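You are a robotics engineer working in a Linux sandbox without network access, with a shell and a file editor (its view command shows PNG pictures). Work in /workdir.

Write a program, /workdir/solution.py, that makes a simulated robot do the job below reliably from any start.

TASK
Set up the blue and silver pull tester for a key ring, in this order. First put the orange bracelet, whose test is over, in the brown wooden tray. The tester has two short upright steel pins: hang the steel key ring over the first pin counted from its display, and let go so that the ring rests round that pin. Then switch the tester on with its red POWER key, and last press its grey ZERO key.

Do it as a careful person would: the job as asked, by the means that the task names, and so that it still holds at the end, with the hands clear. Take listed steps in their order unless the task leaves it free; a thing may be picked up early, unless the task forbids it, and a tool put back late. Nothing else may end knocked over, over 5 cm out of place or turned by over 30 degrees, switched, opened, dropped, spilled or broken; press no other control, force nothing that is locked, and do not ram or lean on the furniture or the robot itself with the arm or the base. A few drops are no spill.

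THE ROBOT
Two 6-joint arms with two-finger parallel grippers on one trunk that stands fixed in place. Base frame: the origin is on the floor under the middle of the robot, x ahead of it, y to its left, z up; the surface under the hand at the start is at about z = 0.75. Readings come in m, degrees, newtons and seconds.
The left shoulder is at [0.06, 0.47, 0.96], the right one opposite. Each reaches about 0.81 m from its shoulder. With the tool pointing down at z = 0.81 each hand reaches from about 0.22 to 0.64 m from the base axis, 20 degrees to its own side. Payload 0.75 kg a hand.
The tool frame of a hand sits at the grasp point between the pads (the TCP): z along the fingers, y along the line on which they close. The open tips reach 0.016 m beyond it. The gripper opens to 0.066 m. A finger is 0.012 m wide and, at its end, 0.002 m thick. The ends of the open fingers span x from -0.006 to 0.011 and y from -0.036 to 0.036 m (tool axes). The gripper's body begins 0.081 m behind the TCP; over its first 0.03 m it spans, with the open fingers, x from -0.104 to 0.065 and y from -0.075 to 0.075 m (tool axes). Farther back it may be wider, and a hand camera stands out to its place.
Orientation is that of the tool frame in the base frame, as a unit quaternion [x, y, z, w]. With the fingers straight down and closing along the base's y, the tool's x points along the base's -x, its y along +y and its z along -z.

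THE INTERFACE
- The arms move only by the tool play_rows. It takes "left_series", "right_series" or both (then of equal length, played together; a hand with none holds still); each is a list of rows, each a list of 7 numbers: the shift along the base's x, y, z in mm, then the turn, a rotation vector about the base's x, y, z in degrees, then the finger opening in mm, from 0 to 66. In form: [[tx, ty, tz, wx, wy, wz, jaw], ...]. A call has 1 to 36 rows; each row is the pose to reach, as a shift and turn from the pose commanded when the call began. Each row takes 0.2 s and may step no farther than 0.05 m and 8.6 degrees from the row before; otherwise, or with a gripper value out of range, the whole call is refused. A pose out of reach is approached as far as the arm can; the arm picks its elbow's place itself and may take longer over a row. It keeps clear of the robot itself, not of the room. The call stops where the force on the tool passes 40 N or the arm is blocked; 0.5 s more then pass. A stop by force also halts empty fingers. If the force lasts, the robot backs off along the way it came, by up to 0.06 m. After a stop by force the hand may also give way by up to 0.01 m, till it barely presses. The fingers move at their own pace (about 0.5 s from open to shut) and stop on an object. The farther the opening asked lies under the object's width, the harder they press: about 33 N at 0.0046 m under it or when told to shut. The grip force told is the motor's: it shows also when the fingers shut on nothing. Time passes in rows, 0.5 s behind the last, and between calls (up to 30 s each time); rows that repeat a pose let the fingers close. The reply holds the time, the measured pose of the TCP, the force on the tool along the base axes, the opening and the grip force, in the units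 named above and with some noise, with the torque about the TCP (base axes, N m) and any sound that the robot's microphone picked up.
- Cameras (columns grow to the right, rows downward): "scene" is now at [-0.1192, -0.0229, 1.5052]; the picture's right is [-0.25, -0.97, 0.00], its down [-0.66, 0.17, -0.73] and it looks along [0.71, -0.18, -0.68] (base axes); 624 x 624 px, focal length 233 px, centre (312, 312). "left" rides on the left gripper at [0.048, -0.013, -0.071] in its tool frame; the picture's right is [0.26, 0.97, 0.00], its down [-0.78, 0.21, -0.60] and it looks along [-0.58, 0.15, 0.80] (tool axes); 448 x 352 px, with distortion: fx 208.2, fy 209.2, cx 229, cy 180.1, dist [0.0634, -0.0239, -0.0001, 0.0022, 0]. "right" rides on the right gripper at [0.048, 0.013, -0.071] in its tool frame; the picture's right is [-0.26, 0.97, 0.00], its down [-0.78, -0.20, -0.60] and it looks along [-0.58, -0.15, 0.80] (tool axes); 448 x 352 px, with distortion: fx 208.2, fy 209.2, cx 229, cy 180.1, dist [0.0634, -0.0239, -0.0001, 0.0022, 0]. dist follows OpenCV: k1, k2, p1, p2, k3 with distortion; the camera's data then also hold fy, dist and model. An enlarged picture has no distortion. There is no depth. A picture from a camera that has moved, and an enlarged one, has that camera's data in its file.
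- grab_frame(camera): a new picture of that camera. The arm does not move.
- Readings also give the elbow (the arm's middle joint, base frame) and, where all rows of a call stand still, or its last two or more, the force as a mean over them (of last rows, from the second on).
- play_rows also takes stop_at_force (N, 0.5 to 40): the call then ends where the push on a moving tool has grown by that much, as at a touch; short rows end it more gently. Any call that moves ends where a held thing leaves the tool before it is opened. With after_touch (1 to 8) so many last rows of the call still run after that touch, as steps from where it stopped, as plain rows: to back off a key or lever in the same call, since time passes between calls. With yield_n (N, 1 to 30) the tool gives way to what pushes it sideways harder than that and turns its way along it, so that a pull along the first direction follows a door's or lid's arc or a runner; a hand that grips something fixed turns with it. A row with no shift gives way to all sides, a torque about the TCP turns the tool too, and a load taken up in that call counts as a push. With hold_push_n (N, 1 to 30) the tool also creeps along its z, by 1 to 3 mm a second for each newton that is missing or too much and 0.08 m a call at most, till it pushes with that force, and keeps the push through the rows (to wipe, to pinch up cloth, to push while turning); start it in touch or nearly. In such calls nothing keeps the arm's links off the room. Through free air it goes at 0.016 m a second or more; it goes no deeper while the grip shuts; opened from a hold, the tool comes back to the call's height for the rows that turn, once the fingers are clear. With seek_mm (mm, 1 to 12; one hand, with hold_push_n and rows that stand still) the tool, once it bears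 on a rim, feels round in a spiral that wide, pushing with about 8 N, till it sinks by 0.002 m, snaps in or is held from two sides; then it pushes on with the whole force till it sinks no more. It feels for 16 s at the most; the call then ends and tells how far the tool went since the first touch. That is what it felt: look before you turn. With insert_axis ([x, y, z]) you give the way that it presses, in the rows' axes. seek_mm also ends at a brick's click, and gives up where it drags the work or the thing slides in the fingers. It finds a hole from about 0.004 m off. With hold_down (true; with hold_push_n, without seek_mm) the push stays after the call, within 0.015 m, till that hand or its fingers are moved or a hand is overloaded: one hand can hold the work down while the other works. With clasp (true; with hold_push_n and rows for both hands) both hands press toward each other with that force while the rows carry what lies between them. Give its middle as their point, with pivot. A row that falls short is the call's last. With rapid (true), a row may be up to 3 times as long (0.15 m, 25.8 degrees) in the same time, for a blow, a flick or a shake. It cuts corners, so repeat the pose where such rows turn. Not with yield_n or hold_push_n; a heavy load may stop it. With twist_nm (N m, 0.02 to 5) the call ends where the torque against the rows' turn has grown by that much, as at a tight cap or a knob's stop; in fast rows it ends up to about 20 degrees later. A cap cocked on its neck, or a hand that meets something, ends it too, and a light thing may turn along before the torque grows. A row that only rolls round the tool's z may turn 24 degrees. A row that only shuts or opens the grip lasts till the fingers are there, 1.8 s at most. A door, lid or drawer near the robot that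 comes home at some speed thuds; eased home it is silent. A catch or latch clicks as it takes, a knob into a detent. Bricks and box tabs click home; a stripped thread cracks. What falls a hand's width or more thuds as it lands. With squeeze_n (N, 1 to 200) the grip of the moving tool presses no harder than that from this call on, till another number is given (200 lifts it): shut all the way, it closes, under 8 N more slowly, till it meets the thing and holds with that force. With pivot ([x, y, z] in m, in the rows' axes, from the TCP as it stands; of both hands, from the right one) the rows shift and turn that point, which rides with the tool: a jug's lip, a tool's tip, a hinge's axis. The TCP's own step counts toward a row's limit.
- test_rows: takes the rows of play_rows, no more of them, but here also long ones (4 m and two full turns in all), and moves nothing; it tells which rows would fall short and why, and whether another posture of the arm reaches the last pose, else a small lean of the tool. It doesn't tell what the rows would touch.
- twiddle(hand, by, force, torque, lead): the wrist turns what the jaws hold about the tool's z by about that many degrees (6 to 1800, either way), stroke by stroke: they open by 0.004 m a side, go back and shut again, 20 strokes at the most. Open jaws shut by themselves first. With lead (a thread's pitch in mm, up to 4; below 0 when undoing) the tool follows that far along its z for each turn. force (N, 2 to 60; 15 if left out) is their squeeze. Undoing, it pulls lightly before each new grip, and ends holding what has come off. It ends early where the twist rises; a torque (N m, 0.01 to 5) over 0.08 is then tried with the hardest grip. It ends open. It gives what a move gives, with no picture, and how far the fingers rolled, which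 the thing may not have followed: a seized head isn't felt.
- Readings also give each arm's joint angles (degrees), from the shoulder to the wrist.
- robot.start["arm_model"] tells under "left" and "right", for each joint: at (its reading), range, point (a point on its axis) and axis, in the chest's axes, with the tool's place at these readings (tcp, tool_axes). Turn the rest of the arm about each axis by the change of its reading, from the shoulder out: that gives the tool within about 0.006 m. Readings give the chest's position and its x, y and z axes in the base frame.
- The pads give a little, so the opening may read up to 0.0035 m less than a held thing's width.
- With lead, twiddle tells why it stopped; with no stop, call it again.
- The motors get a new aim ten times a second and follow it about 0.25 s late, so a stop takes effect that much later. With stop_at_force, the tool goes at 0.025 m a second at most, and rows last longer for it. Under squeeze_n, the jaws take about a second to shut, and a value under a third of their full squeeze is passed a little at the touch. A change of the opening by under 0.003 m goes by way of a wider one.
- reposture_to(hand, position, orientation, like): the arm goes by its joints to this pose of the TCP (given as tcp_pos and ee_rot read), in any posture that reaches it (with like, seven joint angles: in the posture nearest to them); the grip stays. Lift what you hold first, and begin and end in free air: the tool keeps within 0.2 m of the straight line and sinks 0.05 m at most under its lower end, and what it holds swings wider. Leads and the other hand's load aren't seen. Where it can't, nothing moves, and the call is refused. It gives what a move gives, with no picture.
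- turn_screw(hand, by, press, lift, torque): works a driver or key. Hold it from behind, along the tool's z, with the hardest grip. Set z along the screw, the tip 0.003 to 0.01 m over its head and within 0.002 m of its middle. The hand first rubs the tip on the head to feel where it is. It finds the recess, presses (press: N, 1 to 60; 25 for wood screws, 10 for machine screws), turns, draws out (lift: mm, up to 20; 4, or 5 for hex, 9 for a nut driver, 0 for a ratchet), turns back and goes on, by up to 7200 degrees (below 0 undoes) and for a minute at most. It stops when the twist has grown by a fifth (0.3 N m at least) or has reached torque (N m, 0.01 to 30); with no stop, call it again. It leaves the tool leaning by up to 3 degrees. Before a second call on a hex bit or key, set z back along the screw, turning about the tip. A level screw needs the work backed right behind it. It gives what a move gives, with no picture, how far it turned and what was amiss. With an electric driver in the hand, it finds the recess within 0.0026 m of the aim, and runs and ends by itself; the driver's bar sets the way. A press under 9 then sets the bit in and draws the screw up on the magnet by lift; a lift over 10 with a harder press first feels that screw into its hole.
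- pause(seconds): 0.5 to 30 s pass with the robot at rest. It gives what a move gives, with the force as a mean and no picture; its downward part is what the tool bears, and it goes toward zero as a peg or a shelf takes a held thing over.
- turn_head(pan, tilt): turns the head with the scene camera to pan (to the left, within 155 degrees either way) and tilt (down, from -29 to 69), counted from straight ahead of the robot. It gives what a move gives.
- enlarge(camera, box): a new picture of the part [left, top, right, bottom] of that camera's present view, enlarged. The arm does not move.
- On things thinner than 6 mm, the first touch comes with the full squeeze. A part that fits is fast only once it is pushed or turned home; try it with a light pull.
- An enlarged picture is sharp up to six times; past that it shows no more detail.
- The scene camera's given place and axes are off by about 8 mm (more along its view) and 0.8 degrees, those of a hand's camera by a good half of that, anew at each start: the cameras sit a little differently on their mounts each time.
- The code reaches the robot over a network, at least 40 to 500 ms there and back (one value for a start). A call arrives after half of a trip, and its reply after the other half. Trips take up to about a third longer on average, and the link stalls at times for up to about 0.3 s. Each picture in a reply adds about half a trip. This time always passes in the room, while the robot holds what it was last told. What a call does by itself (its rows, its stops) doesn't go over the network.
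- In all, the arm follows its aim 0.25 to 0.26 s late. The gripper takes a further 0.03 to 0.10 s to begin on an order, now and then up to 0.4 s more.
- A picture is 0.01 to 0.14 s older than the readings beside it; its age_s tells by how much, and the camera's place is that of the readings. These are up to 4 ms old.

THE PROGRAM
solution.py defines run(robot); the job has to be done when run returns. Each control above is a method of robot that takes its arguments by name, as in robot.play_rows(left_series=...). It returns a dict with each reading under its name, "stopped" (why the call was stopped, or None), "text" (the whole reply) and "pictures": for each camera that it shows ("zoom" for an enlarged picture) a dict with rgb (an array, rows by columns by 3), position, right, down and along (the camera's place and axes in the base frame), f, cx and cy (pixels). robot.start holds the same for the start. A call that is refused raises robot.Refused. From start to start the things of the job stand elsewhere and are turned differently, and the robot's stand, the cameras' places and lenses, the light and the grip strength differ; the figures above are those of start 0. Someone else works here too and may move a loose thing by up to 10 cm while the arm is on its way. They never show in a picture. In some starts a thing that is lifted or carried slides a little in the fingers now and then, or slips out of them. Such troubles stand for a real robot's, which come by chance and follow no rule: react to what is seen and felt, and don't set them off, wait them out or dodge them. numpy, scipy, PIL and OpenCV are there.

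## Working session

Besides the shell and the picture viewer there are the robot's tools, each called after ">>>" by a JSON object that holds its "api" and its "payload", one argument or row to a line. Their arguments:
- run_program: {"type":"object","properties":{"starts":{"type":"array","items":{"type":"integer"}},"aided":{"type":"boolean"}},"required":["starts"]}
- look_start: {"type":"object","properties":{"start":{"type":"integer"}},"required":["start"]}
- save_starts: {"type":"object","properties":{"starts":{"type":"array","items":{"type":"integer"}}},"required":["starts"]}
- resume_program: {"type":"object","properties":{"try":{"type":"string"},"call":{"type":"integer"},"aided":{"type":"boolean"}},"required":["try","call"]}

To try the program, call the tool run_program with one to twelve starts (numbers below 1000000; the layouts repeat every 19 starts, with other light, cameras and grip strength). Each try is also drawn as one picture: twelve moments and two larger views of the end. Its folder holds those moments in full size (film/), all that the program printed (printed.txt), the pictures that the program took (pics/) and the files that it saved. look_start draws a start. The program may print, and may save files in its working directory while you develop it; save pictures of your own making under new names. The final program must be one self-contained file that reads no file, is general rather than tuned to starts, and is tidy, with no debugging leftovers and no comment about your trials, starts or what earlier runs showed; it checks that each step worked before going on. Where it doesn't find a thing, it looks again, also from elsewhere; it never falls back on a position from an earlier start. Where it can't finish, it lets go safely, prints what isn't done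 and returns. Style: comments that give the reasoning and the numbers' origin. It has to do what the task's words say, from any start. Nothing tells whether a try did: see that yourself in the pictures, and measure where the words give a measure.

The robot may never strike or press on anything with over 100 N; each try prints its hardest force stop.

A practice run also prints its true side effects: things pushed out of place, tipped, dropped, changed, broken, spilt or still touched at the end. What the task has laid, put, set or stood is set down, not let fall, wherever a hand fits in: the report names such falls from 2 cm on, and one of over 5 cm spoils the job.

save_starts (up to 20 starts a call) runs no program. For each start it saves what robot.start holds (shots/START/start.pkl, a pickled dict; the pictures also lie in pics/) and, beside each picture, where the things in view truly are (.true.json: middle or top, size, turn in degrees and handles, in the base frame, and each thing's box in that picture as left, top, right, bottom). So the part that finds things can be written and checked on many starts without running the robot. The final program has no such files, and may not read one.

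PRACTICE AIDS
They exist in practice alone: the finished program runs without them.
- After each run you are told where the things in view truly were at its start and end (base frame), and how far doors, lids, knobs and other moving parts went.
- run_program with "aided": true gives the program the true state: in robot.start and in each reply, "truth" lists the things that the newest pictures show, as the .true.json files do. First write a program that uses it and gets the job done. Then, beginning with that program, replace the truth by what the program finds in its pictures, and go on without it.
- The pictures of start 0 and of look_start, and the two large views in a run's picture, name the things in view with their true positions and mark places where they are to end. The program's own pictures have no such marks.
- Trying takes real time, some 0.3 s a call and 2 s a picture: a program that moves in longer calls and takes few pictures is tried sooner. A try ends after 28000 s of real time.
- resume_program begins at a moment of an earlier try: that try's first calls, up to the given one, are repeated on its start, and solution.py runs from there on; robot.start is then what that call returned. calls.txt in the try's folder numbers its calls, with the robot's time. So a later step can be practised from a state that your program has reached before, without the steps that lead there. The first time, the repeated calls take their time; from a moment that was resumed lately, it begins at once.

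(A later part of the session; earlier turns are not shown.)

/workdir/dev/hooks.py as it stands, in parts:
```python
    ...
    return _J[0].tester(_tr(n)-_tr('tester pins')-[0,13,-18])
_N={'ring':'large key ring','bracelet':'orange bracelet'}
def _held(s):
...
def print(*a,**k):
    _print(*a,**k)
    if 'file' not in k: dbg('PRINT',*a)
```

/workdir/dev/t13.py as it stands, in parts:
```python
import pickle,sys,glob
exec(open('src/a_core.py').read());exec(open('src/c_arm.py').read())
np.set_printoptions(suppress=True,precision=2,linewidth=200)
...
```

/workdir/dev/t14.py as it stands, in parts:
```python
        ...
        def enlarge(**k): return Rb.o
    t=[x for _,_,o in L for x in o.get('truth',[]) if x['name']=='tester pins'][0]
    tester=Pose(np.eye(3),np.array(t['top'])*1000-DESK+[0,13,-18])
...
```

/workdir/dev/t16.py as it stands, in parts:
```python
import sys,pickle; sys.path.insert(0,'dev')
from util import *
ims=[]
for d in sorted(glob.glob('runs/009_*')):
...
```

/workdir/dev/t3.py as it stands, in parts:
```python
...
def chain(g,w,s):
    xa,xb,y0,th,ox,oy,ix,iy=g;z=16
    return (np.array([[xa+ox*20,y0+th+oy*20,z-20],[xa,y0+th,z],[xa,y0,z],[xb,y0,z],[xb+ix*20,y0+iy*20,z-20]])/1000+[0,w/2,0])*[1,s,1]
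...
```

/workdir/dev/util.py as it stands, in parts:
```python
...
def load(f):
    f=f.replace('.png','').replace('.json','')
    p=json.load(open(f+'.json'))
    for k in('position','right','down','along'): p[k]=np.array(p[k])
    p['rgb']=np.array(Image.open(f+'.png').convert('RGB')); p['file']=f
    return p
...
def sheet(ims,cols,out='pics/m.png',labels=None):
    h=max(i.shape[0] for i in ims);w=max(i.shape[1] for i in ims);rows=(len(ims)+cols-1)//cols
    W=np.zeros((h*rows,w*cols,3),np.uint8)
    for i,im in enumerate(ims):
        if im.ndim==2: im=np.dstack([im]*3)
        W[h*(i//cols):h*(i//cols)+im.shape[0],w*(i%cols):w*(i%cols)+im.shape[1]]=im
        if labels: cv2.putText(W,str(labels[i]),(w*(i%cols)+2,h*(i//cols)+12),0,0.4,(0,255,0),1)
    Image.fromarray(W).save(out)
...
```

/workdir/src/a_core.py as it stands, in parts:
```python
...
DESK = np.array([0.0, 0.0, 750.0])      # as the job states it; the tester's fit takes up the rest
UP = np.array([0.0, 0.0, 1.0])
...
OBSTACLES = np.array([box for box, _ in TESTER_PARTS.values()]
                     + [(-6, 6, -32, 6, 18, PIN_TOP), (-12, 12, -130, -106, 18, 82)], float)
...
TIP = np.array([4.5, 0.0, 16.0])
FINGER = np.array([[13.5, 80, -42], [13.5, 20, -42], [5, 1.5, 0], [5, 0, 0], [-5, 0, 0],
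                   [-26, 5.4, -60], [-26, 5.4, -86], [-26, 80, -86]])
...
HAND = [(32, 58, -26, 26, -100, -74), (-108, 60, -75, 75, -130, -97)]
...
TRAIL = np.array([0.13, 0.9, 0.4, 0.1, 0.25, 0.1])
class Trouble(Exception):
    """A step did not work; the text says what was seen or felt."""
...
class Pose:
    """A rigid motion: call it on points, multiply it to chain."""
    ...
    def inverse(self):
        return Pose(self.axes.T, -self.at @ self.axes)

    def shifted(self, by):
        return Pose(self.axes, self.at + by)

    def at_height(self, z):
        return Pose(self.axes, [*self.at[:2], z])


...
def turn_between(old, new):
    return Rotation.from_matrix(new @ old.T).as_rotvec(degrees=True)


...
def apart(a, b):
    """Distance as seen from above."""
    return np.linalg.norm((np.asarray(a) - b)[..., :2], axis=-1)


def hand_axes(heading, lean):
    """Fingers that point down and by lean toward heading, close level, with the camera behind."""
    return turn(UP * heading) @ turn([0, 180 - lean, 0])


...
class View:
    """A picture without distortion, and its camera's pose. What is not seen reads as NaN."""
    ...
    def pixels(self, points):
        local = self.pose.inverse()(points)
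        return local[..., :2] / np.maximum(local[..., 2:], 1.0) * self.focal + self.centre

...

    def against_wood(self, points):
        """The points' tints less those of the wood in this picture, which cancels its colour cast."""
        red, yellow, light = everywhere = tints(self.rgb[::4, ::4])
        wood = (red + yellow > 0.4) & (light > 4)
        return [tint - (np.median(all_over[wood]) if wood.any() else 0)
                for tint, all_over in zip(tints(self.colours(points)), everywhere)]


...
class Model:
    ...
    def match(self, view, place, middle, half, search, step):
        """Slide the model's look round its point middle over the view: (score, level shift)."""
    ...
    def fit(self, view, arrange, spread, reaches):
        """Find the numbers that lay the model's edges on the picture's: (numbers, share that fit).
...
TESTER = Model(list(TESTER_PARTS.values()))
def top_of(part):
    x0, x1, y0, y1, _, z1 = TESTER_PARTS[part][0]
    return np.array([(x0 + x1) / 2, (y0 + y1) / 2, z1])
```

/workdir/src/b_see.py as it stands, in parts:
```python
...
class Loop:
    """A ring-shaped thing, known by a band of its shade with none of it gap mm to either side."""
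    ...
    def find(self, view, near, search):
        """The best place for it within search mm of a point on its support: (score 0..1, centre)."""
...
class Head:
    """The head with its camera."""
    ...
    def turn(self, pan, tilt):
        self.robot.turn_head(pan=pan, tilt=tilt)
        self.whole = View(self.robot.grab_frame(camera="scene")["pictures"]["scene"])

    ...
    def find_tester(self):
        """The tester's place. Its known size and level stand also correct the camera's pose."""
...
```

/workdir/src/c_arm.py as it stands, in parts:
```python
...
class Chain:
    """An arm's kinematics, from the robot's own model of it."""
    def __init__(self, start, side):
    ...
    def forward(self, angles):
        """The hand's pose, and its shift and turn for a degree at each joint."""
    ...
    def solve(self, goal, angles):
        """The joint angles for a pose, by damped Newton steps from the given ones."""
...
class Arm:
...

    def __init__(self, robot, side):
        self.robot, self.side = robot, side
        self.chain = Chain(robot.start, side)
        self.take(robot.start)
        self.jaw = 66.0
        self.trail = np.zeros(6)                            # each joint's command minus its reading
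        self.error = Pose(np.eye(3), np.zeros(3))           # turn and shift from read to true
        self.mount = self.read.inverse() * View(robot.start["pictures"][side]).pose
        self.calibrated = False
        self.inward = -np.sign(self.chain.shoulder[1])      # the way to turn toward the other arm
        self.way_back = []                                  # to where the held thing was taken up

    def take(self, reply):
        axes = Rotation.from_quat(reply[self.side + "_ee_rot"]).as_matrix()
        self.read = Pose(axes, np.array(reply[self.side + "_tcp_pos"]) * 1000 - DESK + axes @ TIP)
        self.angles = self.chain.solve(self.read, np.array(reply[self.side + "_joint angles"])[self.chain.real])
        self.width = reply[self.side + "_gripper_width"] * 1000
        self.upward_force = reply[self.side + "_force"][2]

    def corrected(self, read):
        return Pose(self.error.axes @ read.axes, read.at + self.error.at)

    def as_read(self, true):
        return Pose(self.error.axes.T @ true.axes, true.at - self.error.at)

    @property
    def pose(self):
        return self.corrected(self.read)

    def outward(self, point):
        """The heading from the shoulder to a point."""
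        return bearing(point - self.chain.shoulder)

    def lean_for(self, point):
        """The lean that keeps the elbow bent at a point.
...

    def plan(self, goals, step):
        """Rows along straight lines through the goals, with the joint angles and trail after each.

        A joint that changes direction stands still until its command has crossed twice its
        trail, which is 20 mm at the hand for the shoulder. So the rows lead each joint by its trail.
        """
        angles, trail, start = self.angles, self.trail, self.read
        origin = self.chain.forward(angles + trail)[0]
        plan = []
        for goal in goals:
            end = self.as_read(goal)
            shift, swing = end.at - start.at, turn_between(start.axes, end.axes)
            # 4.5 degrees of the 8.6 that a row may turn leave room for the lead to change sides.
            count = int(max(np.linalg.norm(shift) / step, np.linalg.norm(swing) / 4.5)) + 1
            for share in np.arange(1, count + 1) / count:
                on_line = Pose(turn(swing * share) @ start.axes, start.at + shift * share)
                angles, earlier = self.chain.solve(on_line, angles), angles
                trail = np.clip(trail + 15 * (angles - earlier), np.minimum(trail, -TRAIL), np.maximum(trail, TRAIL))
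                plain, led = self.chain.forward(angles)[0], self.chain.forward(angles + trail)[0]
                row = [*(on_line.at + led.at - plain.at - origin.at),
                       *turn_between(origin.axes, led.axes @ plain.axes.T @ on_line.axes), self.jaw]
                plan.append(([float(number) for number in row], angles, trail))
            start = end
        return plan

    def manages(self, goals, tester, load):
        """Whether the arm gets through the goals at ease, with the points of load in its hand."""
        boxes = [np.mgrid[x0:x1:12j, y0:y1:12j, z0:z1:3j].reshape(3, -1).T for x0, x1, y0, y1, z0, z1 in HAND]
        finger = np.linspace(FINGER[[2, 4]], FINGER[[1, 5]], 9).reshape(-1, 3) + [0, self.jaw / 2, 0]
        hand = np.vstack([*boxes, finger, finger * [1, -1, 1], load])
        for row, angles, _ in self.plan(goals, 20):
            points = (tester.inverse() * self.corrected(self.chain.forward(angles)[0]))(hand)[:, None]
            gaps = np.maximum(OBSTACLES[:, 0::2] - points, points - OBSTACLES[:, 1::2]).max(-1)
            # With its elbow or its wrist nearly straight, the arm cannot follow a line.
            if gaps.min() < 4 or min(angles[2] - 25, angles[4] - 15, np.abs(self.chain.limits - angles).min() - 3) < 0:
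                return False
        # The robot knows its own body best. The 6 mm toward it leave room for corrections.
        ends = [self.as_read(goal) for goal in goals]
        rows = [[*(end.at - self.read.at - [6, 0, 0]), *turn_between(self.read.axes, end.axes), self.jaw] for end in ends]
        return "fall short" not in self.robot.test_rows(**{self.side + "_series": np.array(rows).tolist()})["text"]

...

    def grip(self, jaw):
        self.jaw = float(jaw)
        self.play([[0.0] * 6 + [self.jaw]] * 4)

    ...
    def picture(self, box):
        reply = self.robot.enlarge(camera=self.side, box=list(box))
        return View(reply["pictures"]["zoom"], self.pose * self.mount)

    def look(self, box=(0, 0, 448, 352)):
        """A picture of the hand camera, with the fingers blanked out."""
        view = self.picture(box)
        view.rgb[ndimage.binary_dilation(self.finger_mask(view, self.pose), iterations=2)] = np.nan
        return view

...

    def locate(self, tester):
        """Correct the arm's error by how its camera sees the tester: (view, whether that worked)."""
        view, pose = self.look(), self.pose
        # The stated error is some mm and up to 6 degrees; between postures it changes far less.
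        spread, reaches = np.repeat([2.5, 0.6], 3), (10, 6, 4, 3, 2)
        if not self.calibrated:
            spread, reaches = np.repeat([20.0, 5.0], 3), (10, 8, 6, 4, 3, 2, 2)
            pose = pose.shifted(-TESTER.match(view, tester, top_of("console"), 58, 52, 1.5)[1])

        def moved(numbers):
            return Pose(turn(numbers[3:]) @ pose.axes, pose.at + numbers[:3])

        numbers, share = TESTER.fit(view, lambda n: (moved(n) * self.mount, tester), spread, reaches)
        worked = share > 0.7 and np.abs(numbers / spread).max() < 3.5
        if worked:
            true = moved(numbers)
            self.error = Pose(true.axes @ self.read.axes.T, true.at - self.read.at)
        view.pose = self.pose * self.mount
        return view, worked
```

View /workdir/pics/m.png

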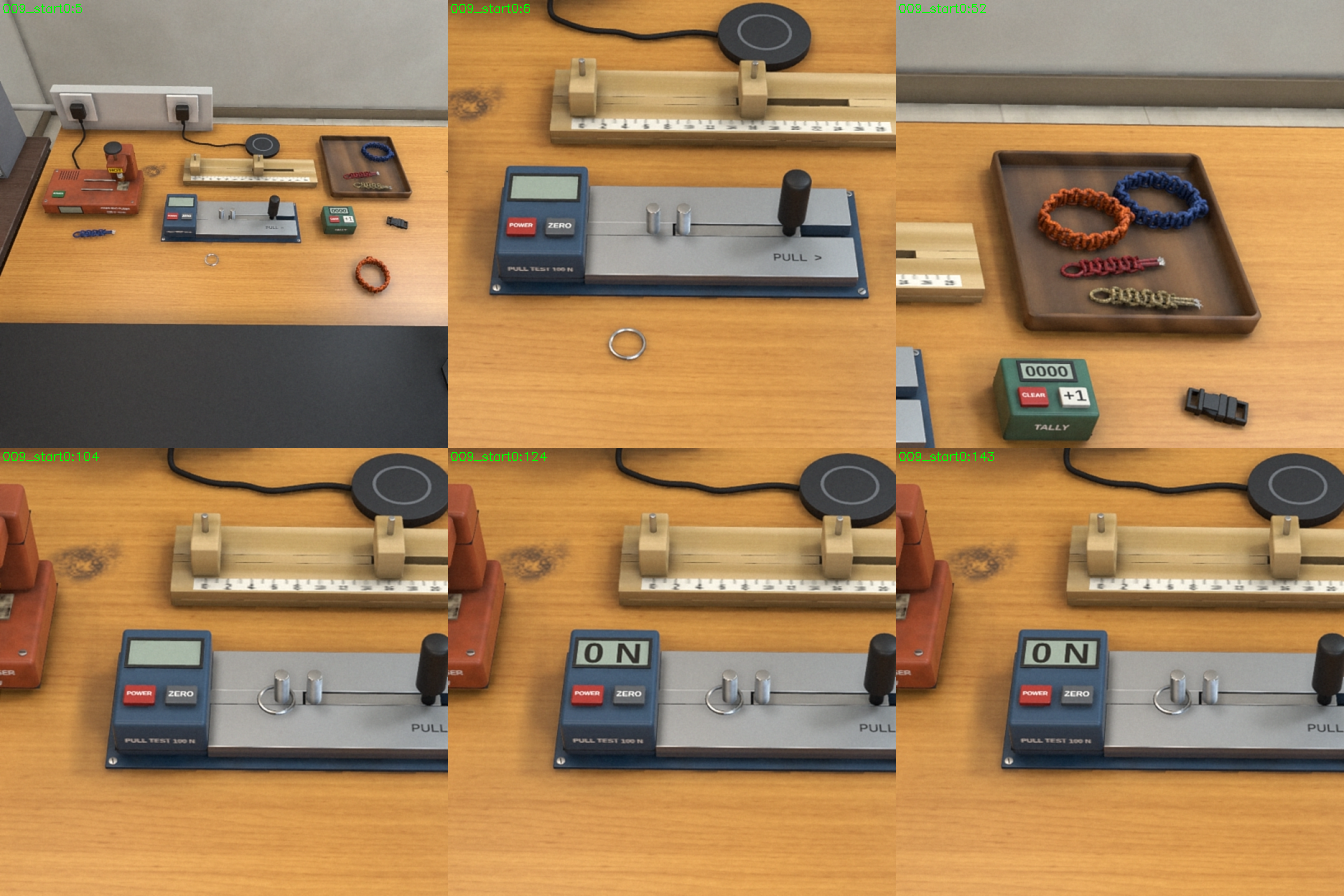

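```bash
cd /workdir && python3 - <<'E'
import re
s=open('src/c_arm.py').read()
def rep(a,b):
    global s
    assert s.count(a)==1,(s.count(a),a)
    s=s.replace(a,b)
def between(a,b,new):
    global s
    i=s.index(a);j=s.index(b,i) if b else len(s)
    s=s[:i]+new+s[j:]
between('    def __init__(self, robot, side):','    def outward(','''    def __init__(self, robot, side):
        self.robot, self.side = robot, side
        self.chain = Chain(robot.start, side)
        self.inward = -np.sign(self.chain.shoulder[1])      # the way to turn toward the other arm
        self.jaw = 66.0                                     # the opening that the next rows ask for
        self.trail = np.zeros(6)                            # each joint's command minus its reading
        self.sightings = []                                 # joint readings, each with the true pose
        self.offsets = np.zeros(6)                          # each joint's true angle minus its reading
        self.rest = Pose(np.eye(3), np.zeros(3))            # the turn and shift that they don't explain
        self.take(robot.start)
        self.mount = self.pose.inverse() * View(robot.start["pictures"][side]).pose

    def take(self, reply):
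        axes = Rotation.from_quat(reply[self.side + "_ee_rot"]).as_matrix()
        read = Pose(axes, np.array(reply[self.side + "_tcp_pos"]) * 1000 - DESK + axes @ TIP)
        # The pose is read to 0.1 mm, the angles only to 0.1 degrees, which is 1 mm at the hand.
        self.angles = self.chain.solve(read, np.array(reply[self.side + "_joint angles"])[self.chain.real])
        self.width = reply[self.side + "_gripper_width"] * 1000
        self.upward_force = reply[self.side + "_force"][2]
        self.heard = str(reply.get("heard"))

    def pose_at(self, angles):
        bent = self.chain.forward(angles + self.offsets)[0]
        return Pose(self.rest.axes @ bent.axes, bent.at + self.rest.at)

    def angles_for(self, pose, near):
        bent = Pose(self.rest.axes.T @ pose.axes, pose.at - self.rest.at)
        return self.chain.solve(bent, near + self.offsets) - self.offsets

    @property
    def pose(self):
        return self.pose_at(self.angles)

''')
between('    def plan(self','    def grip(','''    def plan(self, goals, step):
        """Joint angles along straight lines through the goals, each with the trail to lead them by.

        A joint that changes direction stands still until its command has crossed twice its
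        trail, which is 20 mm at the hand for the shoulder. So the lead changes sides quickly.
        """
        angles, trail, start, plan = self.angles, self.trail, self.pose, []
        for goal in goals:
            shift, swing = goal.at - start.at, turn_between(start.axes, goal.axes)
            # 4.5 degrees of the 8.6 that a row may turn leave room for the lead to change sides.
            count = int(max(np.linalg.norm(shift) / step, np.linalg.norm(swing) / 4.5)) + 1
            for share in np.arange(1, count + 1) / count:
                on_line = Pose(turn(swing * share) @ start.axes, start.at + shift * share)
                angles, earlier = self.angles_for(on_line, angles), angles
                trail = np.clip(trail + 15 * (angles - earlier), np.minimum(trail, -TRAIL), np.maximum(trail, TRAIL))
                plan.append((angles, trail))
            start = goal
        return plan

    def row(self, angles):
        """The row that commands these joint angles."""
        origin, aim = self.chain.forward(self.angles + self.trail)[0], self.chain.forward(angles)[0]
        return np.r_[aim.at - origin.at, turn_between(origin.axes, aim.axes), self.jaw]

    def manages(self, goals, tester, support):
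        """Whether the hand gets through the goals at ease, clear of all that is higher than support."""
        boxes = [np.mgrid[x0:x1:12j, y0:y1:12j, z0:z1:3j].reshape(3, -1).T for x0, x1, y0, y1, z0, z1 in HAND]
        finger = np.linspace(FINGER[[2, 4]], FINGER[[1, 5]], 9).reshape(-1, 3) + [0, self.jaw / 2, 0]
        hand = np.vstack([*boxes, finger, finger * [1, -1, 1]])
        obstacles = OBSTACLES[OBSTACLES[:, 5] > support + 1]
        plan = [angles for angles, _ in self.plan(goals, 20)]
        for angles in plan:
            points = (tester.inverse() * self.pose_at(angles))(hand)[:, None]
            gaps = np.maximum(obstacles[:, 0::2] - points, points - obstacles[:, 1::2]).max(-1)
            # With its elbow or its wrist nearly straight, the arm cannot follow a line.
            if gaps.min() < 4 or min(angles[2] - 25, angles[4] - 15, np.abs(self.chain.limits - angles).min() - 3) < 0:
                return False
        # The robot knows its own body best. The 6 mm toward it leave room for corrections.
        rows = np.array([self.row(angles) for angles in plan[::len(plan) // 36 + 1]]) - 6 * np.eye(7)[0]
        return "fall short" not in self.robot.test_rows(**{self.side + "_series": rows.tolist()})["text"]

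    def play(self, rows):
        reply = self.robot.play_rows(**{self.side + "_series": np.array(rows, float).tolist()})
        self.take(reply)
        if reply["stopped"]:
            self.trail = np.zeros(6)
            raise Trouble(reply["stopped"])

    def move(self, goal, step=22):
        """One go along a straight line. A call has 36 rows at most, and the last lets the arm settle."""
        for _ in range(4):
            plan, before = self.plan([goal], step), self.angles
            rows = [self.row(angles + trail) for angles, trail in plan[:35]]
            self.play(rows + rows[-1:])
            angles, trail = plan[:35][-1]
            # A joint that stood still has stored the step that it was to make.
            stood = (np.abs(self.angles - before) < 0.12) & (len(plan) == 1)
            self.trail = np.where(stood, np.clip(trail + angles - self.angles, -2 * TRAIL, 2 * TRAIL),
                                  np.clip(trail, -TRAIL, TRAIL))
            if len(plan) <= 35:
                return

    def settle(self, goal, within):
        """Move, and correct until the readings are within so many mm of the goal, or twice that in height."""
        for _ in range(6):
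            self.move(goal, step=15)
            off = np.linalg.norm((self.pose.at - goal.at) * [1, 1, 0.5])
            if off < within and np.linalg.norm(turn_between(self.pose.axes, goal.axes)) < 0.5 * within:
                return
        if off > within + 4:
            raise Trouble(f"the {self.side} hand stays {off:.0f} mm from its aim")

    def travel(self, goal):
        """Go to a pose over the top of the tester, whose knob is 82 high."""
        if self.pose.at[2] < 100:
            self.settle(self.pose.at_height(120), 10)
        if goal.at[2] < 100:
            self.move(goal.at_height(120))
        self.move(goal)

    def park(self):
        """Leave the head camera a free view of the desk."""
        aside = Pose(hand_axes(0, 0), self.chain.shoulder + [240, -90 * self.inward, 90])
        if apart(self.pose.at, aside.at) > 40:
            self.travel(aside)

    def push(self, by):
        """Lower the command and correct nothing, so that no joint turns back and the push only grows."""
        self.play([[0, 0, -by, 0, 0, 0, self.jaw]] * 2)

    def touch_down(self, goal, beyond):
        """Sink in short steps until something bears the hand, or it is beyond mm under the goal.

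        Gives the height left. Friction reads as 3 to 8 N on the way down, so a touch is known by the
        hand falling behind its steps while the force grows past what it read in free air.
        """
        free_force, behind = 5.0, 0.0
        height = self.pose.at[2] - goal.at[2]
        for _ in range(40):
            stride = np.clip(height / 2.5, 2, 5)
            if behind:
                self.push(stride)
            else:
                self.move(goal.shifted(UP * (height - stride)))
            sunk = height + goal.at[2] - self.pose.at[2]
            height -= sunk
            behind = behind + stride - sunk if sunk < stride / 2 else 0.0
            if not behind:
                free_force = np.clip(self.upward_force, free_force, 10)
            # Where a touch is due, less proof will do. Friction alone holds the hand back by 5 mm or so.
            due = height < 5
            if height < -beyond or self.upward_force > free_force + (3 if due else 6) or behind > (9 if due else 18):
                break
        return height

''')
rep("self.play([[0.0] * 6 + [self.jaw]] * 4)","self.play([[0, 0, 0, 0, 0, 0, self.jaw]] * 4)")
between('    def locate(',None,'''    def locate(self, tester):
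        """Learn the arm's error from how its camera sees the tester; tells whether that worked."""
        view, pose = self.look(), self.pose
        # The stated error is some mm and up to 6 degrees. One sighting leaves 4 mm and 1 degree of it.
        spread, reaches = np.repeat([4.0, 1.0], 3), (10, 6, 4, 3, 2)
        if not self.sightings:
            spread, reaches = np.repeat([20.0, 5.0], 3), (10, 8, 6, 4, 3, 2, 2)
            pose = pose.shifted(-TESTER.match(view, tester, top_of("console"), 58, 52, 1.5)[1])

        def moved(numbers):
            return Pose(turn(numbers[3:]) @ pose.axes, pose.at + numbers[:3])

        numbers, share = TESTER.fit(view, lambda n: (moved(n) * self.mount, tester), spread, reaches)
        if share < 0.7 or np.abs(numbers / spread).max() > 3.5:
            return False
        self.learn(moved(numbers))
        return True

    def learn(self, true):
        """Put the error down to offsets of the joints, so that it carries over to other postures."""
        def costs(numbers):
            # A sighting is good to 1.7 mm and 0.4 degrees. The light wrist joints are off the most,
            # and the last three numbers are the head camera's error in placing the tester.
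            misses = [numbers / [1, 1, 1.2, 2.5, 2.5, 2.2, 8, 8, 1]]
            for angles, seen in self.sightings:
                bent = self.chain.forward(angles + numbers[:6])[0]
                misses += [(bent.at + numbers[6:] - seen.at) / 1.7, turn_between(seen.axes, bent.axes) / 0.4]
            return np.concatenate(misses)

        self.sightings.append((self.angles, true))
        self.offsets = least_squares(costs, np.zeros(9), method="lm").x[:6]
        bent = self.chain.forward(self.angles + self.offsets)[0]
        self.rest = Pose(true.axes @ bent.axes.T, true.at - bent.at)
''')
open('src/c_arm.py','w').write(s)
E
cat > dev/t17.py <<'E'
import pickle,sys,glob
sys.path.insert(0,'dev')
from util import sheet
for f in('a_core','b_see','c_arm'): exec(open(f'src/{f}.py').read())
ims=[]
for r in ('009_start0','009_start1','009_start8','009_start17'):
    L=pickle.load(open(f'runs/{r}/rec.pkl','rb'))
    # release = grip 41
    i=[i for i,(n,k,o) in enumerate(L) if n=='play_rows' and k.get('left_series',[[0]*7])[0][6]==41][0]
    for cam in('left','scene'):
        j=[j for j in range(i,len(L)) if L[j][0]=='enlarge' and L[j][1]['camera']==cam][0]
        im=L[j][2]['pictures']['zoom']['rgb'];print(im.shape,L[j][1])
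        if cam=='scene': im=im[im.shape[0]*2//5:im.shape[0]*3//4,im.shape[1]*2//5:im.shape[1]*9//10]
        ims.append(cv2.resize(im,(448,352)))
sheet(ims,4)
E
python3 dev/t17.py
```

```text
(352, 448, 3) {'camera': 'left', 'box': [0, 0, 448, 352]}
(624, 624, 3) {'camera': 'scene', 'box': [254, 258, 343, 347]}
(352, 448, 3) {'camera': 'left', 'box': [0, 0, 448, 352]}
(624, 624, 3) {'camera': 'scene', 'box': [226, 245, 315, 334]}
(352, 448, 3) {'camera': 'left', 'box': [0, 0, 448, 352]}
(624, 624, 3) {'camera': 'scene', 'box': [209, 257, 298, 346]}
(352, 448, 3) {'camera': 'left', 'box': [0, 0, 448, 352]}
(624, 624, 3) {'camera': 'scene', 'box': [227, 245, 316, 334]}
```

View /workdir/pics/m.png

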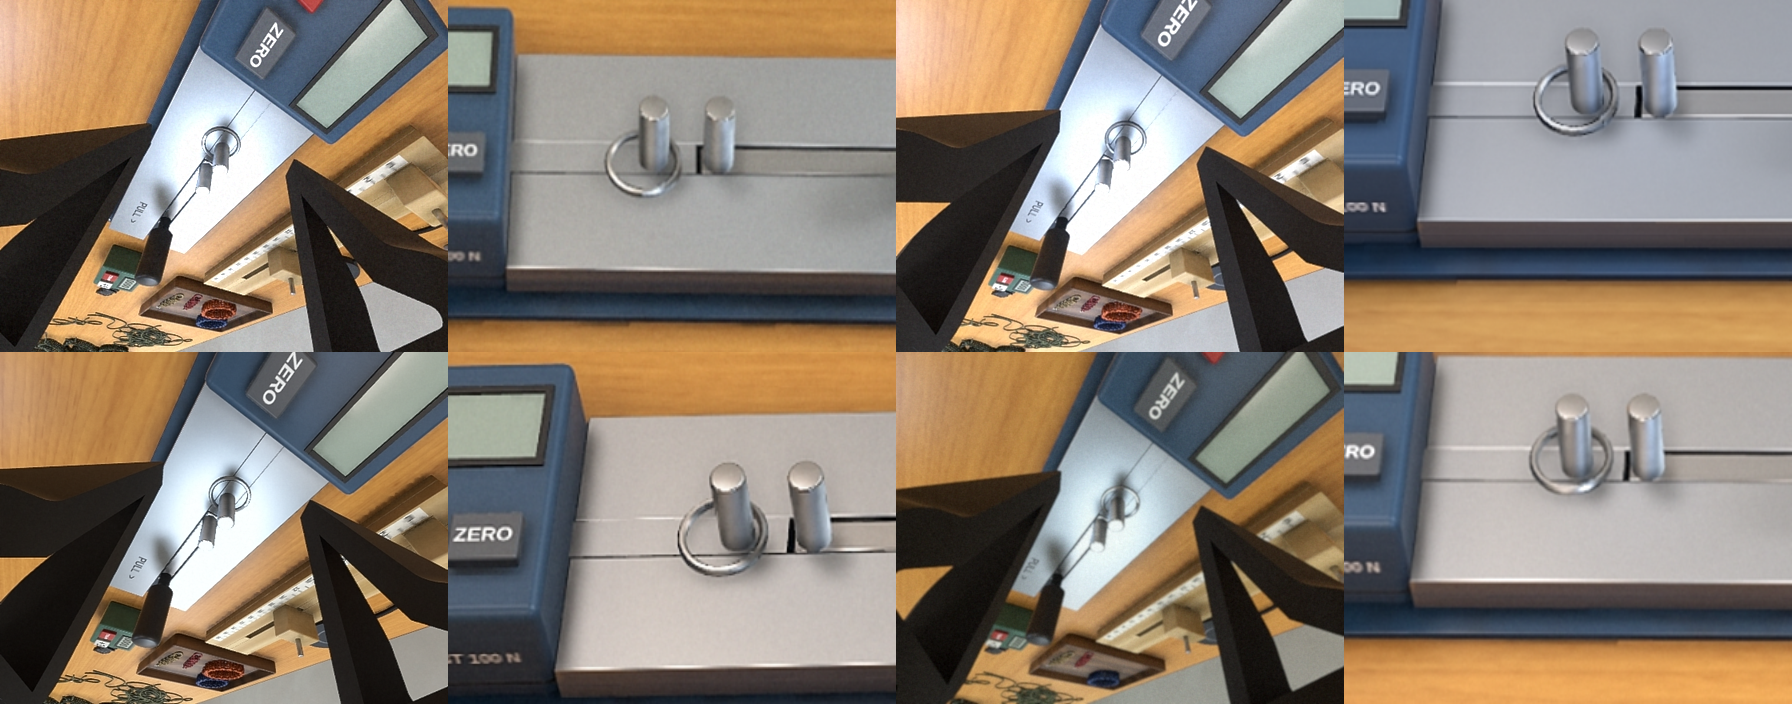

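```bash
cd /workdir && cat > dev/t18.py <<'E'
import pickle,sys,glob
sys.path.insert(0,'dev')
from util import sheet
for f in('a_core','b_see','c_arm'): exec(open(f'src/{f}.py').read())
np.set_printoptions(suppress=True,precision=1,linewidth=200)
def med(k,sc):
    def f(r,y,l):
        m=cv2.medianBlur(np.uint8(np.nan_to_num(l,nan=5)*45),k)/45
        return np.minimum(np.abs(l-m)/sc,1)
    return f
def grad(sc): return lambda r,y,l: np.minimum(np.hypot(*np.gradient(l))/sc,1)
V={'g.06':grad(.06),'g.12':grad(.12),'m21':med(21,.15),'m31':med(31,.25)}
for r in ('009_start0','009_start1','009_start8','009_start17'):
    L=pickle.load(open(f'runs/{r}/rec.pkl','rb'))
    class Rb:
        start=L[0][2];i=2
        def nx(**k): Rb.i+=1;return L[Rb.i][2]
        turn_head=grab_frame=enlarge=nx
    h=Head(Rb);h.turn(0,52);T=h.find_tester()
    i=[i for i,(n,k,o) in enumerate(L) if n=='play_rows' and k.get('left_series',[[0]*7])[0][6]==41][0]
    j=[j for j in range(i,len(L)) if L[j][0]=='enlarge' and L[j][1]['camera']=='scene'][0]
    tr={t['name']:t for t in L[j][2]['truth']}
    true=(np.array(tr['large key ring']['centre'])-tr['tester pins']['top'])*1000-[0,13,0]
    print(r,'true',true)
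    for name,sh in V.items():
      for z in(2,):
        lp=Loop('r',14.7,6,(z,),sh);out=[]
        for jj in (j,6):
            v=View(L[jj][2]['pictures']['zoom']);v.pose=v.pose*h.mount
            for S in(9,40):
                s,c=lp.find(v,T([0,0,18]),S);out+=['%.2f'%s,T.inverse()(c)[:2]]
        print('  ',name,z,*out)
E
python3 dev/t18.py
```

```text
009_start0 true [-3.  4.  2.]
   g.06 2 0.41 [-4.   4.5] 0.41 [-4.   4.5] 0.23 [ 7.5 -9. ] 0.24 [ 7.5 -9.5]
   g.12 2 0.48 [-4.5  4.5] 0.48 [-4.5  4.5] 0.24 [ 4.5 -8. ] 0.24 [ 4.5 -8. ]
   m21 2 0.21 [ 7.5 -9. ] 0.19 [ 6.  -9.5] 0.14 [ 7.5 -9. ] 0.18 [ 5. 14.]
   m31 2 0.21 [ 7.5 -9. ] 0.21 [  7.  -10.5] 0.13 [ 8. -9.] 0.20 [ 5.  14.5]
009_start1 true [0. 4. 2.]
   g.06 2 0.28 [-0.5  4.5] 0.28 [-0.5  4.5] 0.19 [ 7. -9.] 0.19 [ 7. -9.]
   g.12 2 0.41 [-1.   4.5] 0.41 [-1.   4.5] 0.19 [ 7. -8.] 0.19 [ 7. -8.]
   m21 2 0.27 [ 9. -8.] 0.26 [ 9.  -7.5] 0.34 [ 6.5 -8.5] 0.35 [ 6.5 -8.5]
   m31 2 0.23 [ 9.  -7.5] 0.25 [13.  -7.5] 0.41 [ 7.5 -8.5] 0.42 [ 7.5 -8. ]
009_start8 true [-1.  5.  2.]
   g.06 2 0.39 [-1.  6.] 0.39 [-1.  6.] 0.28 [ 5.5 -7. ] 0.28 [ 5.5 -7. ]
   g.12 2 0.43 [-1.  6.] 0.43 [-1.  6.] 0.40 [ 5. -7.] 0.40 [ 5. -7.]
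   m21 2 0.23 [ 5. -9.] 0.23 [-2.5  5. ] 0.22 [ 5. -9.] 0.23 [ 5.  -9.5]
   m31 2 0.23 [-3.   4.5] 0.23 [-3.   4.5] 0.25 [ 5. -9.] 0.25 [ 5.  -9.5]
009_start17 true [1. 2. 2.]
   g.06 2 0.32 [1.5 3. ] 0.32 [1.5 3. ] 0.26 [ 7.  -8.5] 0.26 [ 7.  -8.5]
   g.12 2 0.39 [1.5 3.5] 0.39 [1.5 3.5] 0.26 [ 7.5 -8. ] 0.26 [ 7.5 -8. ]
   m21 2 0.19 [ 9.  -7.5] 0.22 [12.  -7.9] 0.35 [ 7. -8.] 0.36 [ 7. -8.]
   m31 2 0.11 [ 9.  -8.5] 0.17 [13.5 -7.9] 0.44 [ 7. -8.] 0.44 [ 7.5 -8. ]
```

```bash
cd /workdir && python3 - <<'E'
s=open('src/a_core.py').read()
s=s.replace('''    def against_wood(self''','''    def blank(self, place, boxes):
        """Take the boxes of a thing at a place out of the picture."""
        for box in boxes:
            corners = self.pixels(place(list(itertools.product(*np.reshape(box, (3, 2))))))
            cv2.fillConvexPoly(self.rgb, cv2.convexHull(np.int32(np.round(corners))), (np.nan,) * 3)
        return self

    def against_wood(self''')
open('src/a_core.py','w').write(s)
s=open('dev/t18.py').read()
s=s.replace("v.pose=v.pose*h.mount","v.pose=v.pose*h.mount;v.blank(T,[(-6,6,-7,7,18,47),(-6,6,-33,-19,18,47)])")
s=s.replace("V={","import sys\nif len(sys.argv)>1: exec(open('src/b_see.py').read().replace('np.maximum(inside','np.fmax(inside'))\nV={'g.2':grad(.2),")
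s=s.replace("for z in(2,)","for z in(2,)").replace("(9,40)","(9,45)")
open('dev/t18.py','w').write(s)
E
python3 dev/t18.py; python3 dev/t18.py fmax
```

```text
009_start0 true [-3.  4.  2.]
   g.2 2 0.47 [-4.  4.] 0.47 [-4.  4.] 0.21 [ 4.5 -7.5] 0.21 [ 4.5 -7.5]
   g.06 2 0.44 [-4.  4.] 0.44 [-4.  4.] 0.22 [ 5.5 -8.5] 0.22 [  5.5 -10.5]
   g.12 2 0.49 [-4.  4.] 0.49 [-4.  4.] 0.21 [ 4.5 -7.5] 0.21 [  5.5 -10.5]
   m21 2 0.20 [ 2.5 -1.5] 0.20 [  2.  -25.5] 0.23 [ 6. -9.] 0.25 [  6.5 -11. ]
   m31 2 0.20 [ 2.5 -1.5] 0.20 [  2.  -25.5] 0.21 [ 9. -9.] 0.22 [  9. -11.]
009_start1 true [0. 4. 2.]
   g.2 2 0.42 [-0.5  4. ] 0.42 [-0.5  4. ] 0.25 [ 4.5 -7. ] 0.26 [  6.  -10.5]
   g.06 2 0.35 [-0.   3.5] 0.35 [-0.   3.5] 0.25 [ 6. -9.] 0.27 [  6.  -10.5]
   g.12 2 0.40 [-0.5  4. ] 0.40 [-0.5  4. ] 0.25 [ 4.5 -7. ] 0.27 [  6.  -10.5]
   m21 2 0.23 [0.5 3.5] 0.23 [0.5 3.5] 0.22 [ 6. -9.] 0.25 [  5.5 -10.5]
   m31 2 0.20 [ 2.5 -1.5] 0.20 [  2.5 -25. ] 0.22 [ 9. -6.] 0.22 [ 9.5 -6. ]
009_start8 true [-1.  5.  2.]
   g.2 2 0.41 [-1.   4.5] 0.41 [-1.   4.5] 0.26 [ 5.5 -9. ] 0.26 [  5.5 -13. ]
   g.06 2 0.40 [-1.   4.5] 0.40 [-1.   4.5] 0.25 [ 5.5 -9. ] 0.26 [  6. -13.]
   g.12 2 0.41 [-1.   4.5] 0.41 [-1.   4.5] 0.26 [ 5.5 -9. ] 0.26 [  5.5 -13. ]
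   m21 2 0.33 [-2.  4.] 0.33 [-2.  4.] 0.23 [ 5. -9.] 0.25 [  5. -11.]
   m31 2 0.28 [-2.   3.5] 0.28 [-2.   3.5] 0.20 [-0.  -0.5] 0.21 [  5.  -13.5]
009_start17 true [1. 2. 2.]
   g.2 2 0.31 [0.5 2.5] 0.31 [0.5 2.5] 0.21 [ 4.5 -7. ] 0.22 [  6. -10.]
   g.06 2 0.32 [-0.   2.5] 0.32 [-0.   2.5] 0.23 [ 5.5 -9. ] 0.25 [  6. -10.]
   g.12 2 0.32 [0.5 2.5] 0.32 [0.5 2.5] 0.22 [ 4.5 -7. ] 0.23 [  6. -10.]
   m21 2 0.22 [-0.   1.5] 0.22 [-0.   1.5] 0.23 [ 5.5 -9. ] 0.26 [  5.5 -10.5]
   m31 2 0.20 [ 2.  -1.5] 0.20 [  2.1 -25. ] 0.22 [ 9. -6.] 0.22 [ 9.5 -6. ]
009_start0 true [-3.  4.  2.]
   g.2 2 0.51 [-4.  5.] 0.51 [-4.  5.] 0.20 [ 6.  -7.5] 0.20 [ 17.4 -42.5]
   g.06 2 0.52 [-4.   4.5] 0.52 [-4.   4.5] 0.25 [ 3.  -5.5] 0.25 [ 3.  -5.5]
   g.12 2 0.56 [-4.   4.5] 0.56 [-4.   4.5] 0.22 [ 3.  -5.5] 0.22 [ 3.  -5.5]
   m21 2 0.33 [ 5.5 -4. ] 0.39 [  5.5 -22.5] 0.35 [ 3.5 -6. ] 0.37 [  4.  -23.5]
   m31 2 0.36 [ 4. -3.] 0.37 [  5.5 -23.5] 0.32 [ 4.  -3.5] 0.36 [  4.  -23.5]
009_start1 true [0. 4. 2.]
   g.2 2 0.58 [-0.  4.] 0.58 [-0.  4.] 0.25 [ 5. -9.] 0.26 [  5. -10.]
   g.06 2 0.63 [-0.  4.] 0.63 [-0.  4.] 0.26 [ 3.5 -4. ] 0.28 [  5.  -17.5]
   g.12 2 0.63 [-0.  4.] 0.63 [-0.  4.] 0.26 [ 5. -9.] 0.27 [  5.  -17.5]
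   m21 2 0.43 [0.5 2. ] 0.43 [0.5 2. ] 0.30 [ 3.5 -5. ] 0.36 [  0.5 -23.5]
   m31 2 0.40 [0.5 0. ] 0.40 [0.5 0. ] 0.31 [ 5.5 -3.5] 0.36 [  4.5 -22.5]
009_start8 true [-1.  5.  2.]
   g.2 2 0.54 [0. 5.] 0.54 [0. 5.] 0.26 [ 4.5 -9. ] 0.27 [  5.  -17.5]
   g.06 2 0.57 [0. 5.] 0.57 [0. 5.] 0.27 [ 3.  -4.5] 0.27 [ 3.  -4.5]
   g.12 2 0.57 [0. 5.] 0.57 [0. 5.] 0.26 [ 4.5 -9. ] 0.27 [  5.  -17.5]
   m21 2 0.49 [-2.   4.5] 0.49 [-2.   4.5] 0.30 [ 3.5 -8. ] 0.32 [  1.9 -22.5]
   m31 2 0.40 [-2.   3.5] 0.40 [-2.   3.5] 0.27 [0.5 1. ] 0.37 [  1.9 -22.5]
009_start17 true [1. 2. 2.]
   g.2 2 0.50 [1.  3.5] 0.50 [1.  3.5] 0.21 [ 3. -5.] 0.21 [ 3. -5.]
   g.06 2 0.58 [-0.   1.5] 0.58 [-0.   1.5] 0.28 [ 3.5 -3.5] 0.28 [ 3.5 -3.5]
   g.12 2 0.57 [1.  3.5] 0.57 [1.  3.5] 0.24 [ 3. -5.] 0.24 [ 3. -5.]
   m21 2 0.55 [-0.   0.5] 0.55 [-0.   0.5] 0.32 [ 3.  -4.5] 0.37 [  0.1 -23. ]
   m31 2 0.53 [0.5 0. ] 0.53 [0.5 0. ] 0.33 [ 5.5 -3. ] 0.36 [  1.6 -23. ]
```

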